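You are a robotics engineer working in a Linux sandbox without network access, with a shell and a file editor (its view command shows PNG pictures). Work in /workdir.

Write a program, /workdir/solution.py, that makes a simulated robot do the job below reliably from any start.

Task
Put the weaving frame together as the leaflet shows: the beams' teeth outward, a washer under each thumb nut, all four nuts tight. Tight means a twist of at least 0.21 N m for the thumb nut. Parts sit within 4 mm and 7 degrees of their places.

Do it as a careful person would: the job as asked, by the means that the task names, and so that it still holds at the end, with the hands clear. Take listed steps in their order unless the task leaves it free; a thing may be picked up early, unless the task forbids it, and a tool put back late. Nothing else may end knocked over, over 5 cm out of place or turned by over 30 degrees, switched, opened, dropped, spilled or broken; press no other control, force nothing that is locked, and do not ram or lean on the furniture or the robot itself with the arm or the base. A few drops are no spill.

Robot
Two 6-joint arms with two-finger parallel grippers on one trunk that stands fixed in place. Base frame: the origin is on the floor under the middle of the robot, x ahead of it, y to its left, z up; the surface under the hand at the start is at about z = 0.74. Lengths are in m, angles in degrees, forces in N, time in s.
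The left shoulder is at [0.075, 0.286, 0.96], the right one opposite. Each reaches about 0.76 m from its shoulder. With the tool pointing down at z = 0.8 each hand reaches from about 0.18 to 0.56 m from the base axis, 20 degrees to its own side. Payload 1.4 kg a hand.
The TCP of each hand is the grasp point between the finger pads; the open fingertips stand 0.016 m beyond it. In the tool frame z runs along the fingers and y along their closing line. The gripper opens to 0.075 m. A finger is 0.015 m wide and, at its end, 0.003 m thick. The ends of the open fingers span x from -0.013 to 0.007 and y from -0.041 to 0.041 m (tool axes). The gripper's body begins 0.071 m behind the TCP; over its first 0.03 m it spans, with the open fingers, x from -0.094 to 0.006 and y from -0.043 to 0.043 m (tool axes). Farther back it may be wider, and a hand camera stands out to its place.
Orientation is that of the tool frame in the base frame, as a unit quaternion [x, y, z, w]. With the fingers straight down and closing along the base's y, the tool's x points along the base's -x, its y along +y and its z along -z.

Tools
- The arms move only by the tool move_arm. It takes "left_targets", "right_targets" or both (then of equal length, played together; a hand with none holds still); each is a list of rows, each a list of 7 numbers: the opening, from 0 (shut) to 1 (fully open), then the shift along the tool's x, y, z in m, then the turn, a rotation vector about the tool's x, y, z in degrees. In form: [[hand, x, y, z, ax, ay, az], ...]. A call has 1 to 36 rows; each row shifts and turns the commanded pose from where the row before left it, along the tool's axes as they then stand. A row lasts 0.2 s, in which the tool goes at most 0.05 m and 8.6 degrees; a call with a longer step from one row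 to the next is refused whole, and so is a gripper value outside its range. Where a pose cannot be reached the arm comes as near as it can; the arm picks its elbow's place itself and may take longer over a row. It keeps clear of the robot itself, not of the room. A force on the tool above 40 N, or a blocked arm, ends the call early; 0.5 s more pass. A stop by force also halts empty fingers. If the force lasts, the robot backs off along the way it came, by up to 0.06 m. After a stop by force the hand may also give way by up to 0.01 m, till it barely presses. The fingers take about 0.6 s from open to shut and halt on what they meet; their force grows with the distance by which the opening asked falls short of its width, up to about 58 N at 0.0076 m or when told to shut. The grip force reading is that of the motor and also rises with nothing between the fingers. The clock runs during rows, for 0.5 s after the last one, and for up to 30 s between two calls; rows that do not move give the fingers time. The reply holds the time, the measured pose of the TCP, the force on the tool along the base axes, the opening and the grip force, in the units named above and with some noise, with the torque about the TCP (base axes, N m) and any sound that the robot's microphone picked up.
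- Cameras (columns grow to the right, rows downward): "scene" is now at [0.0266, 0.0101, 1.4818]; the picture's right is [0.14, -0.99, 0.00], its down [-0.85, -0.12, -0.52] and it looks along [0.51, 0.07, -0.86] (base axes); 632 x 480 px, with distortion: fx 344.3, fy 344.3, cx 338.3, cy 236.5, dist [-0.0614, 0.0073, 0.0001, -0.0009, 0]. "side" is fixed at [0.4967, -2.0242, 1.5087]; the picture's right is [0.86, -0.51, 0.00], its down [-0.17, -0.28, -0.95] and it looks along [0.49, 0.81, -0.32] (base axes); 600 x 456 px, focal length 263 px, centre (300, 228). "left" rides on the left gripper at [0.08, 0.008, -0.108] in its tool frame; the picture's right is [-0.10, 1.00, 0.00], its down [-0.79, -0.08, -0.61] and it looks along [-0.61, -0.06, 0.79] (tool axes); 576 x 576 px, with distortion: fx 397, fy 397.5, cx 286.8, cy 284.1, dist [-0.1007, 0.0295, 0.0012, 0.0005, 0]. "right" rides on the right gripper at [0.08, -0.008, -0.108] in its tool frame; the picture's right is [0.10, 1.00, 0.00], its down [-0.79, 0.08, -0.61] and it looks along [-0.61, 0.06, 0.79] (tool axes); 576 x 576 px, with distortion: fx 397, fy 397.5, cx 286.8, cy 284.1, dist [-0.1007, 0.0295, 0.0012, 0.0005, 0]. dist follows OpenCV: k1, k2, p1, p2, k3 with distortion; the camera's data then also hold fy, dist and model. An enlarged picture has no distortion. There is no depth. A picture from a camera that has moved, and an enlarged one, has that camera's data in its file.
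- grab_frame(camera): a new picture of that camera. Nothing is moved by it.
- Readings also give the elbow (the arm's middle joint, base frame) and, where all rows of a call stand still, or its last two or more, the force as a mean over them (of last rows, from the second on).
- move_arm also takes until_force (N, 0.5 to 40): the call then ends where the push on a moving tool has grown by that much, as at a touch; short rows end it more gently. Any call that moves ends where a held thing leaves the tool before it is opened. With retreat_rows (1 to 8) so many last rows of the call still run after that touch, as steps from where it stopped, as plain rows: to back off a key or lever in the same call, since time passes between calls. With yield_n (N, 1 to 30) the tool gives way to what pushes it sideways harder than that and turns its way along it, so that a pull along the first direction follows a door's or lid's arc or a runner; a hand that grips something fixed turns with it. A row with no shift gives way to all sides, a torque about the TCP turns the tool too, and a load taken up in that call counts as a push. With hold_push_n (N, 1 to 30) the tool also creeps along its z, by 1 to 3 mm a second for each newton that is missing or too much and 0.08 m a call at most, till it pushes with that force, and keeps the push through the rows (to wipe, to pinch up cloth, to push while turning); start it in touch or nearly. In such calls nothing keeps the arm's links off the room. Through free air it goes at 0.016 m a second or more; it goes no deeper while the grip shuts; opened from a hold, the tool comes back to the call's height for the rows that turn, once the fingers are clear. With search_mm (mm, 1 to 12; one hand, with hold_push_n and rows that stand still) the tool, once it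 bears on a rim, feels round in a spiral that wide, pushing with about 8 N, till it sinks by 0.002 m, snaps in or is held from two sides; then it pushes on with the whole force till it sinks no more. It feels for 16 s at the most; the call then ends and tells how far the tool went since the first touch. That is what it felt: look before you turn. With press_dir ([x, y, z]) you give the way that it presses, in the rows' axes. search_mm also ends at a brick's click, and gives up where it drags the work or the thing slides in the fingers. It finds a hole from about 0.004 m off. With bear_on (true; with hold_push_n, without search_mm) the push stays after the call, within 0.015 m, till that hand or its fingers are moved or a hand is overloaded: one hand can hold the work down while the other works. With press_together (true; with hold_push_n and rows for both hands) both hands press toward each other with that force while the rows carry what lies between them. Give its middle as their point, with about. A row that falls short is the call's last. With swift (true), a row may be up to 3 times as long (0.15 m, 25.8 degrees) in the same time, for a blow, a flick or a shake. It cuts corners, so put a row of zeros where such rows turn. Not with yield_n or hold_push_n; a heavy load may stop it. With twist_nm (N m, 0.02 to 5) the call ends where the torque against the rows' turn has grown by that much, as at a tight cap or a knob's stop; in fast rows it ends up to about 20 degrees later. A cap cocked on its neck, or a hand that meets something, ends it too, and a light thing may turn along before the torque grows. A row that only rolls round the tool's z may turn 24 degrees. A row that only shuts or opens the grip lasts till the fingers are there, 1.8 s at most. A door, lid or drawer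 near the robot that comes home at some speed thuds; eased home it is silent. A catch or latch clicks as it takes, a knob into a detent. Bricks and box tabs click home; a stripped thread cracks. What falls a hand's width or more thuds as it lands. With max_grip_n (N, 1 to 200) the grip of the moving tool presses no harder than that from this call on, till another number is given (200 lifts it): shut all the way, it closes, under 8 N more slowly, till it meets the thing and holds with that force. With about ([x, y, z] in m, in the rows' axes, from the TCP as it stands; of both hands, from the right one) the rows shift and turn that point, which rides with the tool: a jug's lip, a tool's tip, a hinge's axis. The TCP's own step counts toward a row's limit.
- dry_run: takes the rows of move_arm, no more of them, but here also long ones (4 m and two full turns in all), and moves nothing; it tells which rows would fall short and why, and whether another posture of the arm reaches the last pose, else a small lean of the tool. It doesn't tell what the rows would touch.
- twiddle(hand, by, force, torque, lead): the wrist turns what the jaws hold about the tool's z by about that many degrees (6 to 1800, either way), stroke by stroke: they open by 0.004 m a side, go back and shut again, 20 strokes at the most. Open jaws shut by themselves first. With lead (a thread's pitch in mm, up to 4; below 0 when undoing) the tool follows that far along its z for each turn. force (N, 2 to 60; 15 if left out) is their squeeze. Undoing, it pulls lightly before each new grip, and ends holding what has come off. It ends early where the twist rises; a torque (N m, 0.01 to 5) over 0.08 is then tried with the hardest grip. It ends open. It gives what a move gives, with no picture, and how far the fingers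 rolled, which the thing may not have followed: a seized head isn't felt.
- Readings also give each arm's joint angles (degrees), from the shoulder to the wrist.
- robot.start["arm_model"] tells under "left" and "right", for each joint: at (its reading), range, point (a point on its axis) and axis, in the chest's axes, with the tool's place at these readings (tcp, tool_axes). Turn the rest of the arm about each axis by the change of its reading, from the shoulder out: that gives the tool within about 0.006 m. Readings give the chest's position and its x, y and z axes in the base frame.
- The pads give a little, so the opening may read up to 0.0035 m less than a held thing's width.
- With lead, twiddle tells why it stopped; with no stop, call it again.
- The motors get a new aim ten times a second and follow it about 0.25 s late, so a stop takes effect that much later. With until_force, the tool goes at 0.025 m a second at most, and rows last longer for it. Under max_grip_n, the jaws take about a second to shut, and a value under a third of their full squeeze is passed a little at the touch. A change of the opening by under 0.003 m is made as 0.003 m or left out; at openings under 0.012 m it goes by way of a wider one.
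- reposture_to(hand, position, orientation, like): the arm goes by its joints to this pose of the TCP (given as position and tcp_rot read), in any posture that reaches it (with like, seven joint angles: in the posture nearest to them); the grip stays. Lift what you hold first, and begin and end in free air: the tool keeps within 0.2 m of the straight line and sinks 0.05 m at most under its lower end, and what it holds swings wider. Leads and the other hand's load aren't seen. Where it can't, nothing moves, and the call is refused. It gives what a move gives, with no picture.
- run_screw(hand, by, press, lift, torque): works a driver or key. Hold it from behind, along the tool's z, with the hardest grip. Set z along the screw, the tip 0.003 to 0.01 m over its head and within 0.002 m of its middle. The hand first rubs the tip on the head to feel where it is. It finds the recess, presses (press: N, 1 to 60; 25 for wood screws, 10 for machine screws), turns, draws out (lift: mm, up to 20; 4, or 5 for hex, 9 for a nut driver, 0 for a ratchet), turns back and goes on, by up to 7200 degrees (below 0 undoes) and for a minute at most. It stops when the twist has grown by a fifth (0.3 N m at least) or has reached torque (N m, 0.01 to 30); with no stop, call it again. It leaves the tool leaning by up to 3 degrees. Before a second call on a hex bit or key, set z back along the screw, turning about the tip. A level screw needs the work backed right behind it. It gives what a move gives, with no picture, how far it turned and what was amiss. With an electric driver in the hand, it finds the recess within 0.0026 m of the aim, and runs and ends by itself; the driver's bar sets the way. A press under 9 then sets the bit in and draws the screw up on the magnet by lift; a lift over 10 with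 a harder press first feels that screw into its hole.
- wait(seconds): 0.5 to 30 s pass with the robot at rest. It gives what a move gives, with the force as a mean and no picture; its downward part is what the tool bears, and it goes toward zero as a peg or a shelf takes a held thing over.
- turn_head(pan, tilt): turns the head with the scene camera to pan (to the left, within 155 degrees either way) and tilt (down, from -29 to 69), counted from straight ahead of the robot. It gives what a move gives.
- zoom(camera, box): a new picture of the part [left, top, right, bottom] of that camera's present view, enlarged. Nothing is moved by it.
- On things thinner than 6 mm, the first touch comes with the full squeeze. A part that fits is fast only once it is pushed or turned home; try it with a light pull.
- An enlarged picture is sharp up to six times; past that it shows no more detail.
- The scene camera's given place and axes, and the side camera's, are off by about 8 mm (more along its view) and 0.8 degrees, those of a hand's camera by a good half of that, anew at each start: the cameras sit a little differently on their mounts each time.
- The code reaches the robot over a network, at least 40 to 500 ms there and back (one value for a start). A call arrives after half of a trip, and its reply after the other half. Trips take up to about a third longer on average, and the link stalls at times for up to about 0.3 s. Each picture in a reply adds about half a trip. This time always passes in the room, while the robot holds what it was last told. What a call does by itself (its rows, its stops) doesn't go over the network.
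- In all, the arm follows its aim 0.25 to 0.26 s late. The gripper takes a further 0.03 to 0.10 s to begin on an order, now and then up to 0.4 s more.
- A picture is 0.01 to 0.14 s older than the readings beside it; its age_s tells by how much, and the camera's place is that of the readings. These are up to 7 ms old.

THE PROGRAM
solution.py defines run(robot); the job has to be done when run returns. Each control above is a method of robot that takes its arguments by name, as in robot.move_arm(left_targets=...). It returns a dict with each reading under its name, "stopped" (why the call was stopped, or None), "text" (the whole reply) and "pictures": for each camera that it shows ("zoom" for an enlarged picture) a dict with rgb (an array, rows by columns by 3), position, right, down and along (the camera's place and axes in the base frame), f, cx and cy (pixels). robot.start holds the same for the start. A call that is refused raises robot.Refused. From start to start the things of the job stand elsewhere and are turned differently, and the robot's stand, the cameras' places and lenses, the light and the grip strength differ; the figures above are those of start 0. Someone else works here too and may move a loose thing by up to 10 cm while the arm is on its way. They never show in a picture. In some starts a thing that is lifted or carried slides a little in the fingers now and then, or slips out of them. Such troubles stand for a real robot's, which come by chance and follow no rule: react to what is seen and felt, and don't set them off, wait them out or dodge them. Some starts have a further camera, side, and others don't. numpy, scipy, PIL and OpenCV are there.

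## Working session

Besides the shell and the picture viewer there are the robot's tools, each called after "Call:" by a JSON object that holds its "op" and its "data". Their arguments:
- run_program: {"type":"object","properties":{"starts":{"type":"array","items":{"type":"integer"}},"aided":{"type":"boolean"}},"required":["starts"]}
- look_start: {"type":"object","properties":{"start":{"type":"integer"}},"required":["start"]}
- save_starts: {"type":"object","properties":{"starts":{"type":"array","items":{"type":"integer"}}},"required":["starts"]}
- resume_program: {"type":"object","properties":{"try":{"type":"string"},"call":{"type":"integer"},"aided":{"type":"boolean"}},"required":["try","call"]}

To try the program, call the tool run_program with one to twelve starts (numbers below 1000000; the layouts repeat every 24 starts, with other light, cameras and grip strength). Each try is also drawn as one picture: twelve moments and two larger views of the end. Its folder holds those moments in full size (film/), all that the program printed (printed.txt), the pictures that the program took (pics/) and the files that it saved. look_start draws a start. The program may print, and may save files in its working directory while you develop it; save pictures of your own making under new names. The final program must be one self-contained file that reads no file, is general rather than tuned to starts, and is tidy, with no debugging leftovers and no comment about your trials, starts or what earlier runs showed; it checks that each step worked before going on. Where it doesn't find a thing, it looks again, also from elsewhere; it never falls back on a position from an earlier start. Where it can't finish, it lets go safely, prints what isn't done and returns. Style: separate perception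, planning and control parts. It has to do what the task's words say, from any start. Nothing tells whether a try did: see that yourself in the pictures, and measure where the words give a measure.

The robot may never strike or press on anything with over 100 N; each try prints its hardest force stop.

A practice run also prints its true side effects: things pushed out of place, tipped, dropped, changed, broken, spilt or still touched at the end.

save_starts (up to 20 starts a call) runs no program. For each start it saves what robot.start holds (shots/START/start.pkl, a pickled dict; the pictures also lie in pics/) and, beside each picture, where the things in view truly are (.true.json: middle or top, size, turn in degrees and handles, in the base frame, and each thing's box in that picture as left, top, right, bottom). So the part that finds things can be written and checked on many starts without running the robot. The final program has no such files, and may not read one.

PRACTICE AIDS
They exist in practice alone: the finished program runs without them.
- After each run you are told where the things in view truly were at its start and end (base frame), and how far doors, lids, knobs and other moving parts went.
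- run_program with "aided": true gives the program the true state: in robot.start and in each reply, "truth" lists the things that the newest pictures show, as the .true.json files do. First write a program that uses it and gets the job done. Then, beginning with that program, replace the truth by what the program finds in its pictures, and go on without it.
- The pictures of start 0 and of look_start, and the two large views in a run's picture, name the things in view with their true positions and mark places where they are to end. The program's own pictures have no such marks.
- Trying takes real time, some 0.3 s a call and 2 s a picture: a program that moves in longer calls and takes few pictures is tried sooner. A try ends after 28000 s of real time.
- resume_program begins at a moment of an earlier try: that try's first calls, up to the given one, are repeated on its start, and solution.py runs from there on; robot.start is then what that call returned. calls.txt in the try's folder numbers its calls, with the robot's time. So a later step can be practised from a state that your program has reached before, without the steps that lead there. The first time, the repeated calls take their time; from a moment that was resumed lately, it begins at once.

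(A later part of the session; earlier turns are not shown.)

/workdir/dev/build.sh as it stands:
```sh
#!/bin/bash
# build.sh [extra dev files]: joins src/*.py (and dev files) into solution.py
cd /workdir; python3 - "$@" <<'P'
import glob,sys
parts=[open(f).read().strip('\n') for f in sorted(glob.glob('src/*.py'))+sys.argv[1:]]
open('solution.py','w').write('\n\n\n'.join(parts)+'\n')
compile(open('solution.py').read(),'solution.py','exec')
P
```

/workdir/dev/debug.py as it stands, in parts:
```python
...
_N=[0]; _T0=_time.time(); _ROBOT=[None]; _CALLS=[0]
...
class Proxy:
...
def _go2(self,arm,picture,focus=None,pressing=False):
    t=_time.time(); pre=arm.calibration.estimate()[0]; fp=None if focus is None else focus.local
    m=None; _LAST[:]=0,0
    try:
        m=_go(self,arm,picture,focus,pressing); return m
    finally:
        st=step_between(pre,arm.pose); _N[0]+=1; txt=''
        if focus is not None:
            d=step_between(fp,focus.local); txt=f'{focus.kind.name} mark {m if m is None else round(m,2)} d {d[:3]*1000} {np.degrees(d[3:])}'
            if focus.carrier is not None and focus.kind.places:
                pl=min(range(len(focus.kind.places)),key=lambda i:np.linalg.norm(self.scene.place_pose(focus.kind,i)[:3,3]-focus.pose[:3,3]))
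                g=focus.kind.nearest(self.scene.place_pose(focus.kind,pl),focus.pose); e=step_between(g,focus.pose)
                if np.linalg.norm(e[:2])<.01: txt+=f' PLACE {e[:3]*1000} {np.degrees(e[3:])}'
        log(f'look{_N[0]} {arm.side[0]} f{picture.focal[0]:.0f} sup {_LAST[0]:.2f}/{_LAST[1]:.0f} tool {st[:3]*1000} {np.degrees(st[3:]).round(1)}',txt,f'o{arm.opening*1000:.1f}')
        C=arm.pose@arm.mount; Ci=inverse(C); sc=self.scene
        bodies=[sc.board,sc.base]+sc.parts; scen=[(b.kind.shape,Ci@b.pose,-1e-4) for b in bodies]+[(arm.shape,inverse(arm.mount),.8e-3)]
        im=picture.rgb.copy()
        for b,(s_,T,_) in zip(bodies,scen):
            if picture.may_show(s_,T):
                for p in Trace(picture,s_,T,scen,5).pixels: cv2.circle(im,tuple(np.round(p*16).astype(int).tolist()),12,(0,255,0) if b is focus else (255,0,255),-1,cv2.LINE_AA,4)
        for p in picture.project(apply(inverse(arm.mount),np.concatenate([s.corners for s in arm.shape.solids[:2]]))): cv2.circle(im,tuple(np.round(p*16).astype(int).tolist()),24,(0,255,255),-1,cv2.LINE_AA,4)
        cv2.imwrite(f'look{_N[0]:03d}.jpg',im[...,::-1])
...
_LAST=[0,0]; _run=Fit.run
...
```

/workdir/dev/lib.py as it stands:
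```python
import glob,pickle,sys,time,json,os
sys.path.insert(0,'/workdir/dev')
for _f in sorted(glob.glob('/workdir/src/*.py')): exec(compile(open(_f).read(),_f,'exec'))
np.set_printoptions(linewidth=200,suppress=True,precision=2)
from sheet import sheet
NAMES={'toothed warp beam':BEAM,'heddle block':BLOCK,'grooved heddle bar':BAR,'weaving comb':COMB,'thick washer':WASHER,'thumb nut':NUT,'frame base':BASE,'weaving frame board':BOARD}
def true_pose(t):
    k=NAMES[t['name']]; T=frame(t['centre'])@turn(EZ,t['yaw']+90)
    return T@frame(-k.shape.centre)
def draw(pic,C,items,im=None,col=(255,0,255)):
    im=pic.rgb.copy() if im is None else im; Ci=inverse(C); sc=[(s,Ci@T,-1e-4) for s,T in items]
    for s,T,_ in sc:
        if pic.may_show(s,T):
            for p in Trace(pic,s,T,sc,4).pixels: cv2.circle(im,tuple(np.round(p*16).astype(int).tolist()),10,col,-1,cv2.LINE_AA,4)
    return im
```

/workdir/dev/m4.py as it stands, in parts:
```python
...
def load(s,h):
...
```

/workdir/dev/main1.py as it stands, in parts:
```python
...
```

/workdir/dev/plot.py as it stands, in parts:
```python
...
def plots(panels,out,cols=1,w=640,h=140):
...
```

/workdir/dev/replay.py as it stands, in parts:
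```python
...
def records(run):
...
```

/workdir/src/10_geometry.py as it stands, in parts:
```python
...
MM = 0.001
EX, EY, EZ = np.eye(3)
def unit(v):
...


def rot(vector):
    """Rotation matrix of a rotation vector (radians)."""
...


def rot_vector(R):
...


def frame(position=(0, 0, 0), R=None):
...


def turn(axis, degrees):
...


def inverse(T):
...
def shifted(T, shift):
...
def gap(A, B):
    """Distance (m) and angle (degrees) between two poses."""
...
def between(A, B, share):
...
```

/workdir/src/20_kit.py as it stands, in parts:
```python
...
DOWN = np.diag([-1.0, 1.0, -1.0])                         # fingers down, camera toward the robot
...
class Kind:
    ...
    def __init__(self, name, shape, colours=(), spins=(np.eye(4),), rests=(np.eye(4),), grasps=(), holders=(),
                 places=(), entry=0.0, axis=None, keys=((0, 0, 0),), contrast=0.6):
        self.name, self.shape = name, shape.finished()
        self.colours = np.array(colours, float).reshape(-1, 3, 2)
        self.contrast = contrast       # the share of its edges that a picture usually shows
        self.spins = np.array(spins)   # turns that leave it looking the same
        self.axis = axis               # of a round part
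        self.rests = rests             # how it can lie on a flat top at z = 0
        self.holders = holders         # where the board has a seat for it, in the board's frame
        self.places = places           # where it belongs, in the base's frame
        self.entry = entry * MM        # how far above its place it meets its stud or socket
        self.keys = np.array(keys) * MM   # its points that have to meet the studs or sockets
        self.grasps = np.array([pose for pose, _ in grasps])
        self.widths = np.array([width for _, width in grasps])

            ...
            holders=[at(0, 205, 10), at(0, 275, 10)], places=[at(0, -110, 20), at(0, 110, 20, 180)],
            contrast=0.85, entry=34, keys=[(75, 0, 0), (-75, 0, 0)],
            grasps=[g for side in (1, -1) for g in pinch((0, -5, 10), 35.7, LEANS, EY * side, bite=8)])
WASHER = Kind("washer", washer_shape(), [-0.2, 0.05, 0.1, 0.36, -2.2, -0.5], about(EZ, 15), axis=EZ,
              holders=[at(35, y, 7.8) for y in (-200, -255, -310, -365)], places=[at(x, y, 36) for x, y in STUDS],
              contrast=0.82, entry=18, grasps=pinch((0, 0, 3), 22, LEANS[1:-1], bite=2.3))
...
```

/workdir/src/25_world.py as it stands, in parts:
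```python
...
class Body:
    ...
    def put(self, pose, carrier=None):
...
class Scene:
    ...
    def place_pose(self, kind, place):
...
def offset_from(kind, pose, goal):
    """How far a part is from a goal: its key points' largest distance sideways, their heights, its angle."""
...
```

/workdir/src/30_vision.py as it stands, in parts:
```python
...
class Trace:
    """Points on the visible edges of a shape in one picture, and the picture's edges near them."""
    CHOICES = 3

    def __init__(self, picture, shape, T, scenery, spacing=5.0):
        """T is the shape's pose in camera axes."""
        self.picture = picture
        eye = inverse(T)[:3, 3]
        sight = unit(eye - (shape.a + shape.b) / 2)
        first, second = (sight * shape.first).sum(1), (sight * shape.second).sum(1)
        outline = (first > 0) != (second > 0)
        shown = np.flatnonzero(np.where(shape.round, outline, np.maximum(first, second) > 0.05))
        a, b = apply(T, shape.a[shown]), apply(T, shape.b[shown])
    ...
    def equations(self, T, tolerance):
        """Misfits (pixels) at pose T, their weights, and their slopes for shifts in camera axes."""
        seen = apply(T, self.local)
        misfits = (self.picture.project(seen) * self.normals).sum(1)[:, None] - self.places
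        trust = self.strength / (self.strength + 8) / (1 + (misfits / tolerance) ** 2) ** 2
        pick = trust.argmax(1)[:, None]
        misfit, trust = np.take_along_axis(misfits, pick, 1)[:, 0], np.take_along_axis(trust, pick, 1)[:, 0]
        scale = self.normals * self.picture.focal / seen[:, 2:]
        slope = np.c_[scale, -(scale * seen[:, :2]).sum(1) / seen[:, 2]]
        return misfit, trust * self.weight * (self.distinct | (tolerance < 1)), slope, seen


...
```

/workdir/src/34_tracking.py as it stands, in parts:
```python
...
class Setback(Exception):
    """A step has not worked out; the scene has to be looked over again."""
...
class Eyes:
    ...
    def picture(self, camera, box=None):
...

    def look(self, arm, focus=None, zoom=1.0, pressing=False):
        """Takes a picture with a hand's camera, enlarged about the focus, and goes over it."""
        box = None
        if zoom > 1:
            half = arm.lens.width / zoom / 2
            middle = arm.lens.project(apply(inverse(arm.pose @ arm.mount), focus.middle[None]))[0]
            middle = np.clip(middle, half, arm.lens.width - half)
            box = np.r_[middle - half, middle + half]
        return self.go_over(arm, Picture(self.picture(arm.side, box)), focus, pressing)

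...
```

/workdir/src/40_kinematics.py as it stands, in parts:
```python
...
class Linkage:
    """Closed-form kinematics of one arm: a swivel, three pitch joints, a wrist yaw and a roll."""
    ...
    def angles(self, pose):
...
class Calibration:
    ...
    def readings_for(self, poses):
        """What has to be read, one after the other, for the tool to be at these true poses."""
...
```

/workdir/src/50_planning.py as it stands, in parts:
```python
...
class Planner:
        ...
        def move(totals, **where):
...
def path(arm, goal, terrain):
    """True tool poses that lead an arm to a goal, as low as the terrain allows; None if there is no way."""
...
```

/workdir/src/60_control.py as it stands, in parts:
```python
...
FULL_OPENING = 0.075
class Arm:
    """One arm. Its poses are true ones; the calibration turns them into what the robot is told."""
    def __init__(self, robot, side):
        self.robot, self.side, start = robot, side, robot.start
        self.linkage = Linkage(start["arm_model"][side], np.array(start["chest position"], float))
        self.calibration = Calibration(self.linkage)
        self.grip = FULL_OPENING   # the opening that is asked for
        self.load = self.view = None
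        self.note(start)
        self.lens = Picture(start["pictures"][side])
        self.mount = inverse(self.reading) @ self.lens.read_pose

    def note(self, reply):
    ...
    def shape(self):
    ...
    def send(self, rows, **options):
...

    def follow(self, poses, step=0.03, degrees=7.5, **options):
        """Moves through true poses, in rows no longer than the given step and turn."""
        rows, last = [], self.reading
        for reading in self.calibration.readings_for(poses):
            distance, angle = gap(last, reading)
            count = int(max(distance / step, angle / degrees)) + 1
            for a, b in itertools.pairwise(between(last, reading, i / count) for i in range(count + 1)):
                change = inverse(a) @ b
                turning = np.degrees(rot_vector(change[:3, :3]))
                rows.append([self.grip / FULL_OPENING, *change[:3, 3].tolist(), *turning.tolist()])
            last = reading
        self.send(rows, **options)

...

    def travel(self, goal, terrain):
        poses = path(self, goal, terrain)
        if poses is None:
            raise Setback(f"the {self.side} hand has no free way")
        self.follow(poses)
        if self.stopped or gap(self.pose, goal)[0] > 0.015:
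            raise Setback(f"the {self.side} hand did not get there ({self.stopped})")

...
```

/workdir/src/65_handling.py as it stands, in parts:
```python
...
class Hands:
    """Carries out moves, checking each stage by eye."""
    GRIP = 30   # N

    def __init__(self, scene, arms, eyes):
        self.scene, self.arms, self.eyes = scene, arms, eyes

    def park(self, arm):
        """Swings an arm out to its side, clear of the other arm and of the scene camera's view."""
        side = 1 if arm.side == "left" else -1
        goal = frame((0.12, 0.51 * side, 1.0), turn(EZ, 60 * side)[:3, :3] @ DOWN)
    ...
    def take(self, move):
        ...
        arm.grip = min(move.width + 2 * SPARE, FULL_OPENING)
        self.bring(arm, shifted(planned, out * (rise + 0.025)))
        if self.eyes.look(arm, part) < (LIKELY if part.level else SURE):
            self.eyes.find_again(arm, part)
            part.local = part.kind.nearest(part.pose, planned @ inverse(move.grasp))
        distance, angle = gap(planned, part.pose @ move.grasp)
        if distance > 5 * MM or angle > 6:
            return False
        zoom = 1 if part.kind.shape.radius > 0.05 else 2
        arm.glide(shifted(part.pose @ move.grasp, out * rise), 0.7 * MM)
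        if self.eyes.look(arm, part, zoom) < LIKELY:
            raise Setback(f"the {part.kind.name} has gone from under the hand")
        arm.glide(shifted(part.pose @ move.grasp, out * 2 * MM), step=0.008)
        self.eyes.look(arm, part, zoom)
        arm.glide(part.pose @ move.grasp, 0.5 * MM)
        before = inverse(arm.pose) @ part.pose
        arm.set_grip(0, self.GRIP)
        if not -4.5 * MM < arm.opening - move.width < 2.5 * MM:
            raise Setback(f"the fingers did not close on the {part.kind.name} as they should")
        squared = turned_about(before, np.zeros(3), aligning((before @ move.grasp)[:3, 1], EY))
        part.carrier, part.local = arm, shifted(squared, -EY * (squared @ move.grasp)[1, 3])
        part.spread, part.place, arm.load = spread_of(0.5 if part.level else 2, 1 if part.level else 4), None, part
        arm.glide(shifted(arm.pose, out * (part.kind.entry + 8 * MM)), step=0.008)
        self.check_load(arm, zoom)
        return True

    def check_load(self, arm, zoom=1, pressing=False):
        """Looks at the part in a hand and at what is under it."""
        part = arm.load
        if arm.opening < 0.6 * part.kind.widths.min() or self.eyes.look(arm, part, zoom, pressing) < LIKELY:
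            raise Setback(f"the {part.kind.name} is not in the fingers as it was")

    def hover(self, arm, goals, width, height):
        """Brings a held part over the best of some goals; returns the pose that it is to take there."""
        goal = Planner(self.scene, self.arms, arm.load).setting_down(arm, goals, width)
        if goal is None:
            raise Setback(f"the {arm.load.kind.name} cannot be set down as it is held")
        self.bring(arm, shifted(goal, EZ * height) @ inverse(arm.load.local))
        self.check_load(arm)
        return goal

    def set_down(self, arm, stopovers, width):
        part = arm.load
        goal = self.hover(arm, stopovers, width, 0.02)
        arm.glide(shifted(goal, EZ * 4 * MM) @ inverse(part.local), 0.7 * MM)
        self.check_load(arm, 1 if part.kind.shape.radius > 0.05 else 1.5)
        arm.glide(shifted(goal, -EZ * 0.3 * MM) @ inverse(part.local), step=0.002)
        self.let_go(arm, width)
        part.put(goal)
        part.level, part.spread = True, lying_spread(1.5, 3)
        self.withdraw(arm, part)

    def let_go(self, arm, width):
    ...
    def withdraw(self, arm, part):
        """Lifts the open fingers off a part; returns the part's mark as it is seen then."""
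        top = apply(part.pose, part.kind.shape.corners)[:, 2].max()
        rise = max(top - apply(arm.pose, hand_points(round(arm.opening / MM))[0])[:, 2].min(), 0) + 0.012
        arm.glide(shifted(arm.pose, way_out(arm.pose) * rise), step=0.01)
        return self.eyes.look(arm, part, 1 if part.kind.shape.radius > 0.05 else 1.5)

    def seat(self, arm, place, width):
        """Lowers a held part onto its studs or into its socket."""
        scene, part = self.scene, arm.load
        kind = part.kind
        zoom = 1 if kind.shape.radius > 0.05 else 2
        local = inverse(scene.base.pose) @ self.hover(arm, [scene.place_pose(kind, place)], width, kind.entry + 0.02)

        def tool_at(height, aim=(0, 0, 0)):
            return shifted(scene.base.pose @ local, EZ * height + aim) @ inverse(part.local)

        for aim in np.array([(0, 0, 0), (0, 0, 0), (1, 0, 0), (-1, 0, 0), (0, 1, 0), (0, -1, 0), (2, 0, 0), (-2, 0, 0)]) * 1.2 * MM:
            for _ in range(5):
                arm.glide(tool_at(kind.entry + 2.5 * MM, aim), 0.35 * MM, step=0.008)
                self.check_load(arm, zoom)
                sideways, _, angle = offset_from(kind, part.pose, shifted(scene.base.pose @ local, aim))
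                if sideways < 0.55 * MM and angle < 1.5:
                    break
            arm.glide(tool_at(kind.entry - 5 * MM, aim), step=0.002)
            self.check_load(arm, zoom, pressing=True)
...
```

View /workdir/pics/s.png

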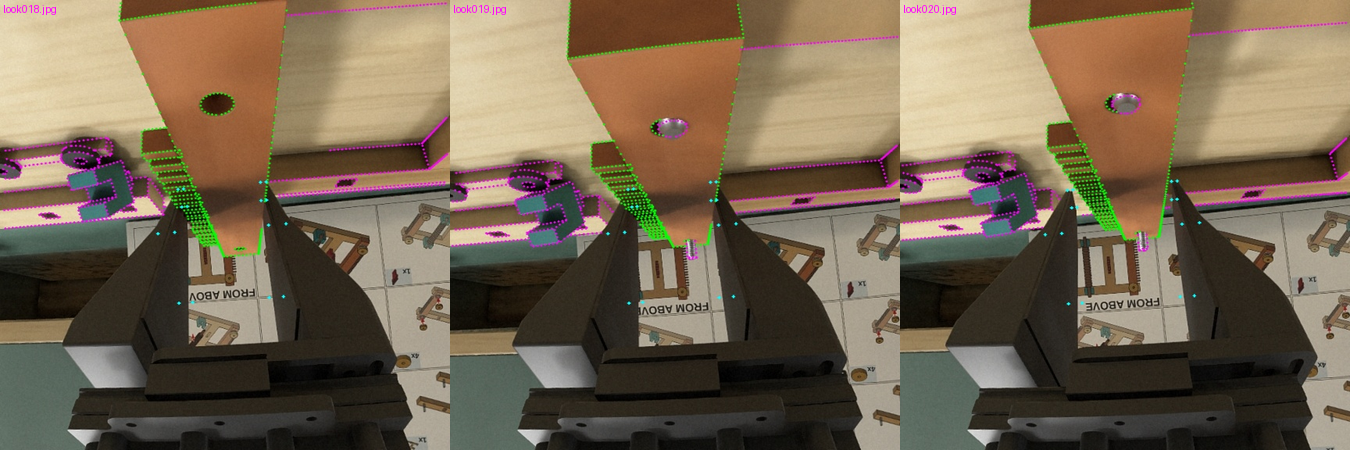

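```bash
cd /workdir; cat > dev/c1.py <<'E'
exec(open('/workdir/dev/replay.py').read())
rec=records(sys.argv[1]); st=rec[0][2]; side=sys.argv[2]
L=Linkage(st['arm_model'][side],np.array(st['chest position'],float))
def rd(r): return frame(r[side+'_position'],Rotation.from_quat(r[side+'_tcp_rot']).as_matrix())
C=frame(rd(st)[:3,3],DOWN); qc=L.angles(C); qr=L.angles(rd(st)); np.set_printoptions(precision=2,formatter={'float':lambda x:'%6.2f'%x})
for n,(name,k,r) in enumerate(rec):
    if side+'_targets' in k:
        for row in k[side+'_targets']: C=C@frame(row[1:4],rot(np.radians(row[4:])))
        c,q=L.angles(C),L.angles(rd(r))
        print(n,'dcmd',c-qc,'dread',q-qr,'lag',c-q); qc,qr=c,q
E
python3 dev/c1.py 012 left
```

```text
1 dcmd [115.19 -18.32  21.87  -4.84  -0.11  54.96] dread [114.20 -17.58  21.43  -4.45   0.29  54.06] lag [  0.81  -0.70   0.34  -0.28   0.01   0.49]
2 dcmd [  0.00   0.00  -0.00  -0.00  -0.00   0.00] dread [  0.01   0.02  -0.02  -0.00  -0.00   0.01] lag [  0.81  -0.72   0.36  -0.27   0.01   0.48]
16 dcmd [-77.32  37.60 -20.29 -17.21   0.73 -14.57] dread [-76.47  37.19 -20.65 -16.90   0.30 -13.47] lag [ -0.04  -0.32   0.72  -0.58   0.45  -0.62]
18 dcmd [-15.84 -14.16  27.90 -39.10   1.15  20.79] dread [-16.04 -14.05  28.36 -39.51   1.33  20.21] lag [  0.16  -0.44   0.26  -0.17   0.27  -0.03]
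20 dcmd [ 26.23  10.38 -19.38  18.76  -2.63 -49.12] dread [ 26.28  10.28 -19.17  18.45  -2.73 -48.68] lag [  0.11  -0.33   0.05   0.14   0.37  -0.48]
22 dcmd [-20.03   9.92  -9.93  25.88   0.29  70.88] dread [-20.08   9.90 -10.27  26.16   0.32  70.70] lag [  0.15  -0.31   0.39  -0.14   0.34  -0.29]
24 dcmd [  4.85 -19.90  30.64 -51.54   0.69 -44.75] dread [  4.99 -19.87  30.81 -51.47   0.41 -44.70] lag [  0.01  -0.34   0.22  -0.21   0.61  -0.34]
26 dcmd [ 80.04 -24.48  -6.79  64.02   0.60  12.72] dread [ 79.35 -23.96  -6.34  63.00   1.23  12.13] lag [  0.70  -0.86  -0.23   0.81  -0.01   0.25]
38 dcmd [-74.94  31.52   8.65 -75.29   3.11 -12.23] dread [-74.41  31.06   7.90 -74.21   2.59 -11.99] lag [  0.17  -0.40   0.52  -0.27   0.50   0.01]
40 dcmd [  0.50   4.13   1.58  -5.60   0.15   0.19] dread [  0.17   3.98   2.00  -5.94   0.55  -0.02] lag [  0.49  -0.25   0.10   0.08   0.09   0.21]
41 dcmd [  0.28   0.12  -0.46   0.34  -0.42   0.18] dread [  0.22   0.21  -0.46   0.12  -0.19   0.04] lag [  0.56  -0.34   0.09   0.29  -0.14   0.35]
43 dcmd [  0.04   2.46   0.70  -2.95  -0.37   0.19] dread [  0.37   2.24   0.78  -2.62  -0.95   0.67] lag [  0.23  -0.12   0.02  -0.04   0.45  -0.13]
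45 dcmd [ -0.50   0.52   0.06  -0.83   0.66  -0.40] dread [ -0.44   0.67  -0.08  -0.91   0.58  -0.61] lag [  0.17  -0.27   0.16   0.04   0.52   0.08]
46 dcmd [ -0.07  -0.15   0.14   0.08   0.07   0.21] dread [ -0.22  -0.07   0.11   0.12   0.30  -0.02] lag [  0.32  -0.35   0.19  -0.01   0.29   0.31]
47 dcmd [  0.31  -0.08   0.04  -0.05  -0.31   0.23] dread [  0.38  -0.02   0.01   0.08  -0.46   0.72] lag [  0.25  -0.42   0.22  -0.14   0.45  -0.18]
48 dcmd [ -0.21  -0.06   0.02  -0.12   0.23  -0.50] dread [ -0.25  -0.07   0.19  -0.44   0.51  -0.56] lag [  0.29  -0.41   0.06   0.18   0.17  -0.12]
49 dcmd [  0.00   0.00   0.00   0.00   0.00   0.00] dread [ -0.05   0.01  -0.30   0.40  -0.01   0.06] lag [  0.33  -0.42   0.36  -0.22   0.18  -0.18]
50 dcmd [  0.01  -6.16  -2.12   8.24  -0.00   0.00] dread [  0.09  -6.16  -1.85   8.25  -0.07   0.06] lag [  0.25  -0.42   0.08  -0.24   0.25  -0.25]
52 dcmd [-36.30  29.39 -59.70  37.05  19.92 -31.02] dread [-36.59  28.83 -59.18  36.90  19.55 -31.18] lag [  0.54   0.15  -0.43  -0.09   0.62  -0.09]
54 dcmd [  0.46   1.11   2.20  -3.02  -0.24  -0.40] dread [  0.55   0.78   2.75  -3.33  -0.17  -0.14] lag [  0.45   0.48  -0.98   0.23   0.55  -0.35]
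55 dcmd [ -0.27   0.34  -0.57   0.29  -0.06  -0.25] dread [ -0.22   0.16  -0.01  -0.30  -0.02  -0.55] lag [  0.41   0.67  -1.54   0.82   0.51  -0.05]
56 dcmd [ -0.05   0.18  -0.55   0.58  -0.04   0.33] dread [ -0.07   0.35  -1.12   0.93   0.03   0.02] lag [  0.43   0.49  -0.98   0.47   0.44   0.26]
57 dcmd [  0.07  -0.22   0.61  -0.35  -0.07   0.32] dread [  0.03   0.39  -0.64   0.49   0.06   0.47] lag [  0.48  -0.11   0.28  -0.37   0.31   0.11]
59 dcmd [ -0.17  -0.54   1.22  -0.81  -0.05  -0.31] dread [ -0.01  -0.19   0.87  -0.58  -0.24   0.03] lag [  0.32  -0.46   0.63  -0.60   0.50  -0.23]
60 dcmd [ -0.16  -0.35   0.36  -0.24   0.27  -0.34] dread [ -0.15  -0.64   1.13  -0.99   0.34  -0.44] lag [  0.31  -0.17  -0.14   0.15   0.43  -0.13]
61 dcmd [ -0.00   0.30  -0.78   0.72  -0.15   0.13] dread [  0.04   0.21  -0.99   1.10  -0.15   0.05] lag [  0.27  -0.08   0.07  -0.23   0.43  -0.05]
62 dcmd [ -0.04   0.09   0.23  -0.36  -0.00   0.08] dread [ -0.11   0.11  -0.03   0.01   0.11   0.02] lag [  0.34  -0.10   0.32  -0.60   0.32   0.01]
64 dcmd [  0.03   0.52   0.90  -1.53  -0.07   0.07] dread [  0.10   0.01   2.48  -2.84  -0.07   0.04] lag [  0.26   0.40  -1.26   0.72   0.32   0.03]
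66 dcmd [ -0.11   2.67   1.01  -3.46   0.03   0.05] dread [ -0.25   2.40  -0.40  -1.63   0.48   0.15] lag [  0.40   0.68   0.15  -1.11  -0.12  -0.06]
68 dcmd [  0.00   0.00   0.00   0.00   0.00   0.00] dread [  0.02  -0.16   0.02  -0.10   0.14   0.11] lag [  0.38   0.84   0.13  -1.01  -0.26  -0.17]
69 dcmd [  0.01  -1.32  -1.30   2.58  -0.01   0.01] dread [ -0.03  -0.50  -0.91   1.63  -0.53  -0.21] lag [  0.42   0.02  -0.27  -0.06   0.26   0.04]
```

```bash
cd /workdir; cat > dev/x1.py <<'E'
def run(robot):
    robot=Proxy(robot); a=Arm.__new__(Arm); 
    def rd(r): return frame(r['left_position'],Rotation.from_quat(r['left_tcp_rot']).as_matrix())
    r=robot.move_arm(left_targets=[[0,0,0,0,0,0,0]]); R=rd(r)[:3,:3]; out=[]; cmd=np.zeros(3); p0=rd(r)[:3,3]
    rad=unit([.44,-.33,0]); tan=np.cross(EZ,rad); B=np.array([rad,tan,EZ])
    def go(tag,v,n=1,z=0):
        nonlocal cmd
        v=np.array(v,float)*MM; s=R.T@(B.T@v)/n; r=robot.move_arm(left_targets=[[0,*s,0,0,0]]*n+[[0]*7]*z); cmd=cmd+v
        out.append((tag,cmd*1000,B@(rd(r)[:3,3]-p0)*1000,B@np.array(r['left_contact_force']),np.array(r['left_joint angles']),r['time_s']))
    for i in range(6): go('zero',[0,0,0])
    for ax in range(3):
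        for sg in (1,-1,-1,1):
            for i in range(6): go(f'small{ax}',np.eye(3)[ax]*.4*sg)
    for i in range(4):
        go('up',[0,0,12],2); go('zero',[0,0,0]); go('zero',[0,0,0],1,5); go('down',[0,0,-12],2); go('zero',[0,0,0]); go('zero',[0,0,0],1,5)
    for i in range(4):
        go('up',[0,0,12],2); go('slow',[0,0,-12],12); go('zero',[0,0,0])
    _pickle.dump(out,open('x.pkl','wb'))
E
dev/build.sh dev/debug.py dev/x1.py; cat dev/plot.py
```

```text
import numpy as np, cv2
def plots(panels,out,cols=1,w=640,h=140):
    ims=[]
    for p in panels:
        im=np.full((h,w,3),255,np.uint8); ys=np.concatenate([np.asarray(y,float) for y in p]); lo,hi=ys.min(),ys.max()+1e-9
        if lo<0<hi: y0=int(h-6-(0-lo)/(hi-lo)*(h-12)); cv2.line(im,(0,y0),(w,y0),(200,200,200))
        for y,c in zip(p,[(200,0,0),(0,0,220),(0,150,0),(0,0,0),(0,160,200)]):
            y=np.asarray(y,float); P=np.c_[np.linspace(45,w-5,len(y)),h-6-(y-lo)/(hi-lo)*(h-12)].astype(np.int32); cv2.polylines(im,[P],False,c,1,cv2.LINE_AA)
            if len(y)<150:
                for q in P: cv2.circle(im,tuple(q.tolist()),1,c,-1)
        cv2.putText(im,f'{hi:.2f}',(0,12),0,.4,(0,0,0)); cv2.putText(im,f'{lo:.2f}',(0,h-4),0,.4,(0,0,0)); im[-1]=0; ims.append(im)
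    while len(ims)%cols: ims.append(ims[0]*0+255)
    cv2.imwrite(out,np.vstack([np.hstack(ims[i:i+cols]) for i in range(0,len(ims),cols)]))
```

Call:
{"op": "resume_program", "data": {"try": "runs/012_start0", "call": 53}}

```text
start 0: the program ran to its end; ended at 225 s after 115 calls; force stops 0; side effects: lap beam0 is still touched; picture: runs/013_start0/film.png
truly, at the start (base frame, m): toothed warp beam middle [0.51, 0.27, 0.767], turned -90.0 degrees; heddle block middle [0.571, -0.125, 0.768], turned 12.0 degrees; toothed warp beam middle [0.51, 0.34, 0.767], turned -90.0 degrees; heddle block middle [0.408, -0.283, 0.772], turned -116.0 degrees; grooved heddle bar middle [0.574, 0.486, 0.76], turned 134.0 degrees; weaving comb middle [0.62, -0.29, 0.789], turned -90.0 degrees; thick washer middle [0.544, -0.13, 0.759], turned -89.0 degrees; thick washer middle [0.545, -0.185, 0.759], turned -90.0 degrees; thick washer middle [0.545, -0.24, 0.759], turned -90.0 degrees; thick washer middle [0.545, -0.295, 0.759], turned -90.0 degrees; thumb nut middle [0.382, -0.163, 0.756], turned -147.0 degrees; thumb nut middle [0.368, -0.107, 0.756], turned -162.0 degrees; thumb nut middle [0.495, -0.203, 0.756], turned -163.0 degrees; thumb nut middle [0.38, -0.226, 0.756], turned -12.0 degrees; frame base middle [0.52, 0.07, 0.776], turned -90.0 degrees; weaving frame board middle [0.51, 0.07, 0.754], turned -90.0 degrees
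truly, at the end (base frame, m): toothed warp beam middle [0.519, -0.043, 0.831], turned -90.0 degrees; heddle block middle [0.571, -0.125, 0.768], turned 12.0 degrees; toothed warp beam middle [0.51, 0.34, 0.767], turned -90.0 degrees; heddle block middle [0.408, -0.283, 0.772], turned -116.0 degrees; grooved heddle bar middle [0.574, 0.486, 0.76], turned 134.0 degrees; weaving comb middle [0.62, -0.29, 0.789], turned -90.0 degrees; thick washer middle [0.544, -0.13, 0.759], turned -89.0 degrees; thick washer middle [0.545, -0.185, 0.759], turned -90.0 degrees; thick washer middle [0.545, -0.24, 0.759], turned -90.0 degrees; thick washer middle [0.545, -0.295, 0.759], turned -90.0 degrees; thumb nut middle [0.382, -0.163, 0.756], turned -147.0 degrees; thumb nut middle [0.368, -0.107, 0.756], turned -162.0 degrees; thumb nut middle [0.495, -0.203, 0.756], turned -163.0 degrees; thumb nut middle [0.38, -0.226, 0.756], turned -12.0 degrees; weaving frame board middle [0.51, 0.07, 0.754], turned -90.0 degrees; frame base middle [0.52, 0.07, 0.776], turned -90.0 degrees
```

```bash
cd /workdir; cat > /tmp/a.py <<'E'
import pickle,sys,glob,numpy as np; sys.path.insert(0,'dev')
from plot import plots
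o=pickle.load(open(sorted(glob.glob('runs/*/x.pkl'))[-1],'rb')); c=np.array([x[1] for x in o]); p=np.array([x[2] for x in o]); F=np.array([x[3] for x in o]); q=np.array([x[4] for x in o])
c[78:,2]=0; p[78:,2]-=np.array([x[1] for x in o])[78:,2]
plots([[c[:,i],p[:,i]] for i in range(3)]+[[F[:,0],F[:,1],F[:,2]]],'pics/s.png',1,1100,170)
E
python3 /tmp/a.py
```

```text
(no output)
```

View /workdir/pics/s.png

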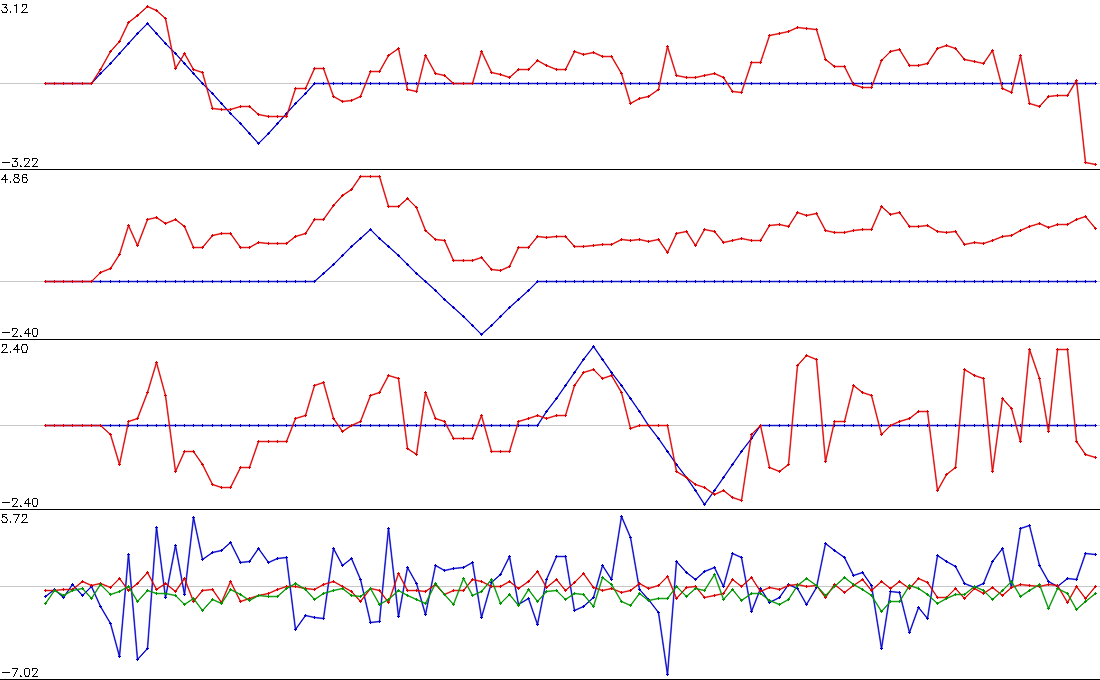

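```bash
cd /workdir; python3 - <<'E'
p='src/60_control.py'; s=open(p).read()
s=s.replace('''        self.note(start)
''','''        self.note(start)
        self.aim = self.reading    # the reading that the present command gives on average
''')
old=s[s.index('    def follow(self'):s.index('    def travel(')]
new='''    def follow(self, poses, step=0.03, degrees=7.5, trust=0.55, **options):
        """Moves through true poses, in rows no longer than the given step and turn.

        The joints come to rest a little off at random, so only a share of a miss is trusted to recur.
        """
        rows, last = [], self.aim
        for reading in self.calibration.readings_for(poses):
            distance, angle = gap(last, reading)
            count = int(max(distance / step, angle / degrees)) + 1
            for a, b in itertools.pairwise(between(last, reading, i / count) for i in range(count + 1)):
                change = inverse(a) @ b
                turning = np.degrees(rot_vector(change[:3, :3]))
                rows.append([self.grip / FULL_OPENING, *change[:3, 3].tolist(), *turning.tolist()])
            last = reading
        self.send(rows, **options)
        self.aim = between(last, self.reading, 1 if self.stopped else trust)

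    def glide(self, goal, within=None, step=0.012, **options):
        """Moves straight to a pose; with `within`, it then corrects itself until the readings are that near."""
        self.follow([goal], step, **options)
        for _ in range(0 if within is None or self.stopped else 6):
            distance, angle = gap(self.pose, goal)
            if distance < within and angle < 0.6:
                break
            self.follow([goal], trust=0.35)

    def press(self, goal, step=0.002, **options):
        """Moves toward a pose that a touch may keep it from."""
        self.follow([goal], step, trust=0, **options)

'''
s=s.replace(old,new)
s=s.replace("        self.follow(poses)\n","        self.follow(poses, trust=0.8)\n")
open(p,'w').write(s)
p='src/65_handling.py'; s=open(p).read()
s=s.replace("GRIP = 30 ","GRIP = 45 ")
s=s.replace("arm.glide(shifted(part.pose @ move.grasp, out * rise), 0.7 * MM)","arm.glide(shifted(part.pose @ move.grasp, out * rise), 2 * MM)")
s=s.replace("arm.glide(part.pose @ move.grasp, 0.5 * MM)","arm.glide(part.pose @ move.grasp, (0.8 if part.kind is WASHER else 1.2) * MM)")
s=s.replace("arm.glide(shifted(goal, EZ * 4 * MM) @ inverse(part.local), 0.7 * MM)","arm.glide(shifted(goal, EZ * 4 * MM) @ inverse(part.local))")
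s=s.replace("arm.glide(shifted(goal, -EZ * 0.3 * MM) @ inverse(part.local), step=0.002)","arm.press(shifted(goal, -EZ * 0.5 * MM) @ inverse(part.local))")
old=s[s.index('        for aim in np.array'):s.index('        self.let_go(arm, width)\n        part.put(scene.base.pose @ local, scene.base)')]
new='''        for aim in np.array([(0, 0, 0)] * 3 + [(1, 0, 0), (-1, 0, 0), (0, 1, 0), (0, -1, 0)] * 2) * 0.8 * MM:
            for _ in range(4):
                arm.glide(tool_at(kind.entry + 3 * MM, aim), step=0.008)
                self.check_load(arm, zoom)
                sideways, _, angle = offset_from(kind, part.pose, shifted(scene.base.pose @ local, aim))
                if sideways < 0.9 * MM and angle < 1.5:
                    break
            arm.press(tool_at(kind.entry - 5 * MM, aim), 0.001)
            self.check_load(arm, zoom, pressing=True)
            heights = offset_from(kind, part.pose, scene.base.pose @ local)[1]
            if heights.max() < kind.entry - 2.5 * MM:
                break
        else:
            raise Setback(f"the {kind.name} does not go on")
        for height in np.linspace(kind.entry - 5 * MM, 0, int(kind.entry / 0.01) + 1)[1:]:
            if np.ptp(heights) > 3 * MM:
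                break
            arm.press(tool_at(height), 0.003)
            self.check_load(arm, zoom, pressing=True)
            heights = offset_from(kind, part.pose, scene.base.pose @ local)[1]
'''
s=s.replace(old,new)
open(p,'w').write(s)
E
dev/build.sh dev/debug.py dev/main1.py
```

```text
(no output)
```

Call:
{"op": "run_program", "data": {"starts": [0]}}

```text
start 0: the program crashed; ended at 191 s after 113 calls; force stops 0; side effects: none; picture: runs/014_start0/film.png
truly, at the start (base frame, m): toothed warp beam middle [0.51, 0.27, 0.767], turned -90.0 degrees; heddle block middle [0.571, -0.125, 0.768], turned 12.0 degrees; toothed warp beam middle [0.51, 0.34, 0.767], turned -90.0 degrees; heddle block middle [0.408, -0.283, 0.772], turned -116.0 degrees; grooved heddle bar middle [0.574, 0.486, 0.76], turned 134.0 degrees; weaving comb middle [0.62, -0.29, 0.789], turned -90.0 degrees; thick washer middle [0.544, -0.13, 0.759], turned -89.0 degrees; thick washer middle [0.545, -0.185, 0.759], turned -90.0 degrees; thick washer middle [0.545, -0.24, 0.759], turned -90.0 degrees; thick washer middle [0.545, -0.295, 0.759], turned -90.0 degrees; thumb nut middle [0.382, -0.163, 0.756], turned -147.0 degrees; thumb nut middle [0.368, -0.107, 0.756], turned -162.0 degrees; thumb nut middle [0.495, -0.203, 0.756], turned -163.0 degrees; thumb nut middle [0.38, -0.226, 0.756], turned -12.0 degrees; frame base middle [0.52, 0.07, 0.776], turned -90.0 degrees; weaving frame board middle [0.51, 0.07, 0.754], turned -90.0 degrees
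truly, at the end (base frame, m): toothed warp beam middle [0.52, -0.045, 0.777], turned -90.0 degrees; heddle block middle [0.571, -0.125, 0.768], turned 12.0 degrees; toothed warp beam middle [0.521, 0.185, 0.793], turned 90.0 degrees; heddle block middle [0.408, -0.283, 0.772], turned -116.0 degrees; grooved heddle bar middle [0.574, 0.486, 0.76], turned 134.0 degrees; weaving comb middle [0.62, -0.29, 0.789], turned -90.0 degrees; thick washer middle [0.544, -0.13, 0.759], turned -89.0 degrees; thick washer middle [0.545, -0.185, 0.759], turned -90.0 degrees; thick washer middle [0.545, -0.24, 0.759], turned -90.0 degrees; thick washer middle [0.545, -0.295, 0.759], turned -90.0 degrees; thumb nut middle [0.382, -0.163, 0.756], turned -147.0 degrees; thumb nut middle [0.368, -0.107, 0.756], turned -162.0 degrees; thumb nut middle [0.495, -0.203, 0.756], turned -163.0 degrees; thumb nut middle [0.38, -0.226, 0.756], turned -12.0 degrees; frame base middle [0.52, 0.07, 0.776], turned -90.0 degrees; weaving frame board middle [0.51, 0.07, 0.754], turned -90.0 degrees
Traceback (most recent call last):
  File "solution.py", line 1968, in run
    hands.carry(m)
    ~~~~~~~~~~~^^^
  File "solution.py", line 1942, in _carry2
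    return _carry(self,m)
  File "solution.py", line 1755, in carry
    self.seat(move.arm, move.place, move.width)
    ~~~~~~~~~^^^^^^^^^^^^^^^^^^^^^^^^^^^^^^^^^^
  File "solution.py", line 1867, in seat
    raise Setback(f"the {kind.name} does not sit in its place")
<run_path>.Setback: the beam does not sit in its place
```

```bash
cd /workdir; dev/L | sed -E 's/ (sup [^ ]*) tool \[[^]]*\] \[[^]]*\]/ \1/'
```

```text
[36] MOVE left beam from [503.9 260.6 767.] cost 3.2 lean 35 w 0.0357 to 0 t=81
[39] look11 l f397 sup 0.62/1008 beam mark 1.03 d [0.1 0.3 -0.] [0. -0. 0.1] o46.0
[41] look12 l f397 sup 0.57/992 beam mark 0.93 d [-0.1 -0.2 -0.] [0. -0. -0.] o46.0
[43] look13 l f397 sup 0.56/943 beam mark 0.89 d [-0. -0. 0.] [-0. -0. 0.1] o46.0
[47] look14 l f397 sup 0.59/680 beam mark 0.88 d [0.1 0. -0.3] [-0. 0.2 0.1] o35.2
[49] look15 l f397 sup 0.67/471 beam mark 0.87 d [0.1 -0. -0.] [0. 0. -0.] PLACE [1.2 0.3 52.3] [0.3 -0.4 -0.4] o35.2
[51] look16 l f397 sup 0.64/481 beam mark 0.84 d [0. -0. -0.] [0. 0. -0.] PLACE [-0.1 1.1 37.4] [0.3 -0.1 -0.1] o35.2
[53] look17 l f397 sup 0.66/469 beam mark 0.86 d [0. 0. -0.] [0. 0. -0.] PLACE [0. 0.3 36.6] [0. 0.1 0.1] o35.2
[55] look18 l f397 sup 0.64/501 beam mark 0.86 d [-0. 0. -0.] [-0. -0. -0.] PLACE [-0.1 0.6 30.1] [0. 0.2 0.1] o35.2
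[57] look19 l f397 sup 0.59/512 beam mark 0.86 d [-0. 0. 0.] [0. -0. -0.] PLACE [0.6 0.1 19.9] [-0. 0.3 0.2] o35.2
[59] look20 l f397 sup 0.56/483 beam mark 0.82 d [-0. -0. 0.1] [0. -0. -0.] PLACE [0. 0.5 7.5] [-0.1 0.1 0.3] o35.2
[61] look21 l f397 sup 0.55/496 beam mark 0.82 d [-0. -0. 0.] [0. -0. -0.] PLACE [0.2 0.5 0.] [-0.2 0. 0.2] o35.2
[64] look22 l f397 sup 0.49/868 beam mark 0.67 d [0.8 0.4 -0.1] [0.6 0.2 0.3] PLACE [0.8 0.3 -0.1] [0.6 0.1 0.3] o45.3
[64] MOVE left beam from [505.3 330.7 767.] cost 8.3 lean 0 w 0.0357 to (array([372.6, 149.6, 749.]), 89, 0) t=139
[66] look23 l f397 sup 0.55/752 beam mark 0.94 d [-0.2 0. -0.] [0. 0. 0.] o45.3
[68] look24 l f397 sup 0.53/715 beam mark 0.93 d [-0. 0.1 -0.] [0. 0. -0.] o45.3
[70] look25 l f397 sup 0.45/665 beam mark 0.79 d [0. -0.3 0.] [-0. -0. -0.] o45.3
[74] look26 l f397 sup 0.54/399 beam mark 0.82 d [1.1 0.2 0.5] [-0.7 0.1 -0.] o35.1
[77] look27 l f397 sup 0.63/333 beam mark 0.75 d [0. 0.1 0.] [-0.1 -0. -0.] o35.1
[79] look28 l f397 sup 0.66/288 beam mark 0.72 d [0.1 0. -0.1] [-0.1 0. -0.] o35.1
[83] look29 l f397 sup 0.58/680 beam mark 0.8 d [0. -0.9 0.] [0. 0. 0.1] o46.0
[83] MOVE left beam from [377.5 148.7 757.] cost 0.3 lean 10 w 0.0357 to 1 t=176
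[86] look30 l f397 sup 0.65/626 beam mark 0.86 d [-0.1 0.3 0.] [-0. 0. -0.1] o46.0
[88] look31 l f397 sup 0.61/625 beam mark 0.87 d [-0. 0.5 0.] [-0. 0. 0.1] o46.0
[90] look32 l f397 sup 0.57/622 beam mark 0.83 d [-0.1 -0.1 0.] [0. 0. -0.1] o46.0
[94] look33 l f397 sup 0.67/203 beam mark 0.78 d [-0.5 -0. -0.7] [-0. -0.4 -0.2] o35.1
[96] look34 l f397 sup 0.63/441 beam mark 0.75 d [0. -0.1 -0.1] [0.2 0. -0.] PLACE [-1.9 -3.5 54.1] [-0.4 0.4 -0.4] o35.1
[98] look35 l f397 sup 0.63/433 beam mark 0.77 d [-0. -0. -0.] [0.2 0. -0.] PLACE [2.3 1.4 39.5] [-0.2 0.1 0.2] o35.1
[100] look36 l f397 sup 0.61/457 beam mark 0.81 d [0. -0. -0.1] [0.1 0. 0.] PLACE [0.1 2.1 35.1] [-0.2 0.1 0.] o35.1
[102] look37 l f397 sup 0.62/449 beam mark 0.79 d [0. -0. -0.] [0. 0. -0.] PLACE [-0.4 0.3 35.9] [-0.2 0.1 -0.2] o35.1
[104] look38 l f397 sup 0.64/451 beam mark 0.79 d [0. 0. -0.] [-0.1 -0. -0.] PLACE [-0.2 0.6 29.3] [0.2 0.1 -0.2] o35.1
[106] look39 l f397 sup 0.64/444 beam mark 0.79 d [-0. 0. 0.] [-0.1 -0. -0.] PLACE [0.6 0.4 19.7] [0.1 -0.1 0.1] o35.1
[108] look40 l f397 sup 0.65/436 beam mark 0.77 d [-0.1 -0. 0.1] [0.1 0.3 -0.1] PLACE [0.9 0.2 16.3] [0. -0. 0.2] o35.1
[110] look41 l f397 sup 0.64/441 beam mark 0.77 d [-0.1 -0.1 0.1] [0.2 0.2 -0.] PLACE [1.1 0.1 16.2] [-0.3 -0.1 0.2] o35.1
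[113] look42 l f397 sup 0.39/817 beam mark 0.18 d [0. 0. 0.] [0. 0. 0.] PLACE [0. -0. 0.] [0. 0. 0.] o46.0
```

```bash
cd /workdir; python3 - <<'E'
p='src/30_vision.py'; s=open(p).read()
s=s.replace('''        trust = self.strength / (self.strength + 8) / (1 + (misfits / tolerance) ** 2) ** 2
''','''        allowed = np.hypot(tolerance, self.MODEL_ERROR * self.picture.focal[0] / seen[:, 2:])
        trust = self.strength / (self.strength + 8) / (1 + (misfits / allowed) ** 2) ** 2
''')
s=s.replace('''    CHOICES = 3
''','''    CHOICES = 3
    MODEL_ERROR = 0.17 * MM
''')
open(p,'w').write(s)
p='src/20_kit.py'; s=open(p).read()
s=s.replace("places=(), entry=0.0,","places=(), entries=(0,),")
s=s.replace("self.entry = entry * MM        # how far above its place it meets its stud or socket","self.entries = np.array(entries) * MM   # how far above its place it meets a stud, a step or a socket")
s=s.replace("entry=34","entries=(34, 16)")
import re
s=re.sub(r"entry=(\d+)",r"entries=(\1,)",s)
open(p,'w').write(s)
p='src/65_handling.py'; s=open(p).read()
s=s.replace("part.kind.entry + 8","part.kind.entries[0] + 8")
old=s[s.index('    def seat(self'):s.index('        self.let_go(arm, width)\n        part.put(scene.base.pose @ local, scene.base)')]
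new='''    def enter(self, arm, local, entry):
        """Lowers a held part past the height at which it can catch on something; `local` is its place on the base."""
        base, part = self.scene.base, arm.load
        kind = part.kind

        def tool_at(height, aim):
            return shifted(base.pose @ local, EZ * height + aim) @ inverse(part.local)

        for aim in np.array([(0, 0, 0)] * 3 + [(1, 0, 0), (-1, 0, 0), (0, 1, 0), (0, -1, 0)] * 2) * 0.7 * MM:
            for _ in range(4):
                arm.glide(tool_at(entry + 3 * MM, aim), step=0.006)
                self.check_load(arm, close=True)
                sideways, _, angle = offset_from(kind, part.pose, shifted(base.pose @ local, aim))
                if sideways < 0.8 * MM and angle < 1.5:
                    break
            arm.press(tool_at(entry - 5 * MM, aim), 0.001)
            self.check_load(arm, close=True, pressing=True)
            if offset_from(kind, part.pose, base.pose @ local)[1].max() < entry - 2.5 * MM:
                return
        raise Setback(f"the {kind.name} does not go on")

    def seat(self, arm, place, width):
        """Lowers a held part onto its studs or into its socket."""
        scene, part = self.scene, arm.load
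        kind = part.kind
        local = inverse(scene.base.pose) @ self.hover(arm, [scene.place_pose(kind, place)], width, kind.entries[0] + 0.02)
        for entry in kind.entries:
            self.enter(arm, local, entry)
        arm.press(scene.base.pose @ local @ inverse(part.local), 0.003)
        self.check_load(arm, close=True, pressing=True)
'''
s=s.replace(old,new)
s=s.replace("def check_load(self, arm, zoom=1, pressing=False)","def check_load(self, arm, close=False, pressing=False)")
s=s.replace("self.eyes.look(arm, part, zoom, pressing)","self.eyes.look(arm, part, close, pressing)")
s=s.replace("        zoom = 1 if part.kind.shape.radius > 0.05 else 2\n","")
s=s.replace("self.eyes.look(arm, part, zoom)","self.eyes.look(arm, part, close=True)")
s=s.replace("self.check_load(arm, zoom)","self.check_load(arm, close=True)")
s=s.replace("self.check_load(arm, 1 if part.kind.shape.radius > 0.05 else 1.5)","self.check_load(arm)")
s=s.replace("self.eyes.look(arm, part, 1 if part.kind.shape.radius > 0.05 else 1.5)","self.eyes.look(arm, part, close=True)")
open(p,'w').write(s)
p='src/34_tracking.py'; s=open(p).read()
s=s.replace('''    def look(self, arm, focus=None, zoom=1.0, pressing=False):
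        """Takes a picture with a hand's camera, enlarged about the focus, and goes over it."""
        box = None
        if zoom > 1:
            half = arm.lens.width / zoom / 2
''','''    def look(self, arm, focus=None, close=False, pressing=False):
        """Takes a picture with a hand's camera and goes over it; a close one is enlarged about a small focus."""
        box = None
        if close and focus.kind.shape.radius < 0.03:
            half = arm.lens.width / 3.6
''')
open(p,'w').write(s)
p='dev/debug.py'; s=open(p).read()
s=s.replace("{m if m is None else round(m,2)} d {d[:3]*1000} {np.degrees(d[3:])}'","{m if m is None else round(m,2)} d {np.linalg.norm(d[:3])*1000:.1f}/{np.degrees(np.linalg.norm(d[3:])):.1f}'")
s=s.replace("tool {st[:3]*1000} {np.degrees(st[3:]).round(1)}'","t {np.linalg.norm(st[:3])*1000:.1f}/{np.degrees(np.linalg.norm(st[3:])):.1f}'")
s=s.replace("f' PLACE {e[:3]*1000} {np.degrees(e[3:])}'","f' P {e[:3]*1000} {np.degrees(np.linalg.norm(e[3:])):.1f}'")
s=s.replace("f'look{_N[0]} {arm.side[0]} f{picture.focal[0]:.0f} sup {_LAST[0]:.2f}/{_LAST[1]:.0f}","f'{arm.side[0]}{_N[0]}{\"z\"*(picture.focal[0]>500)} {_LAST[0]:.2f}/{_LAST[1]:.0f}").replace("{focus.kind.name} mark {m","m {m")
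s=s.replace("txt,f'o{arm.opening*1000:.1f}')","txt)")
open(p,'w').write(s)
E
echo /workdir/runs/014_start0/snap0083.pkl > dev/resume.txt; dev/build.sh dev/debug.py dev/main1.py
```

```text
(no output)
```

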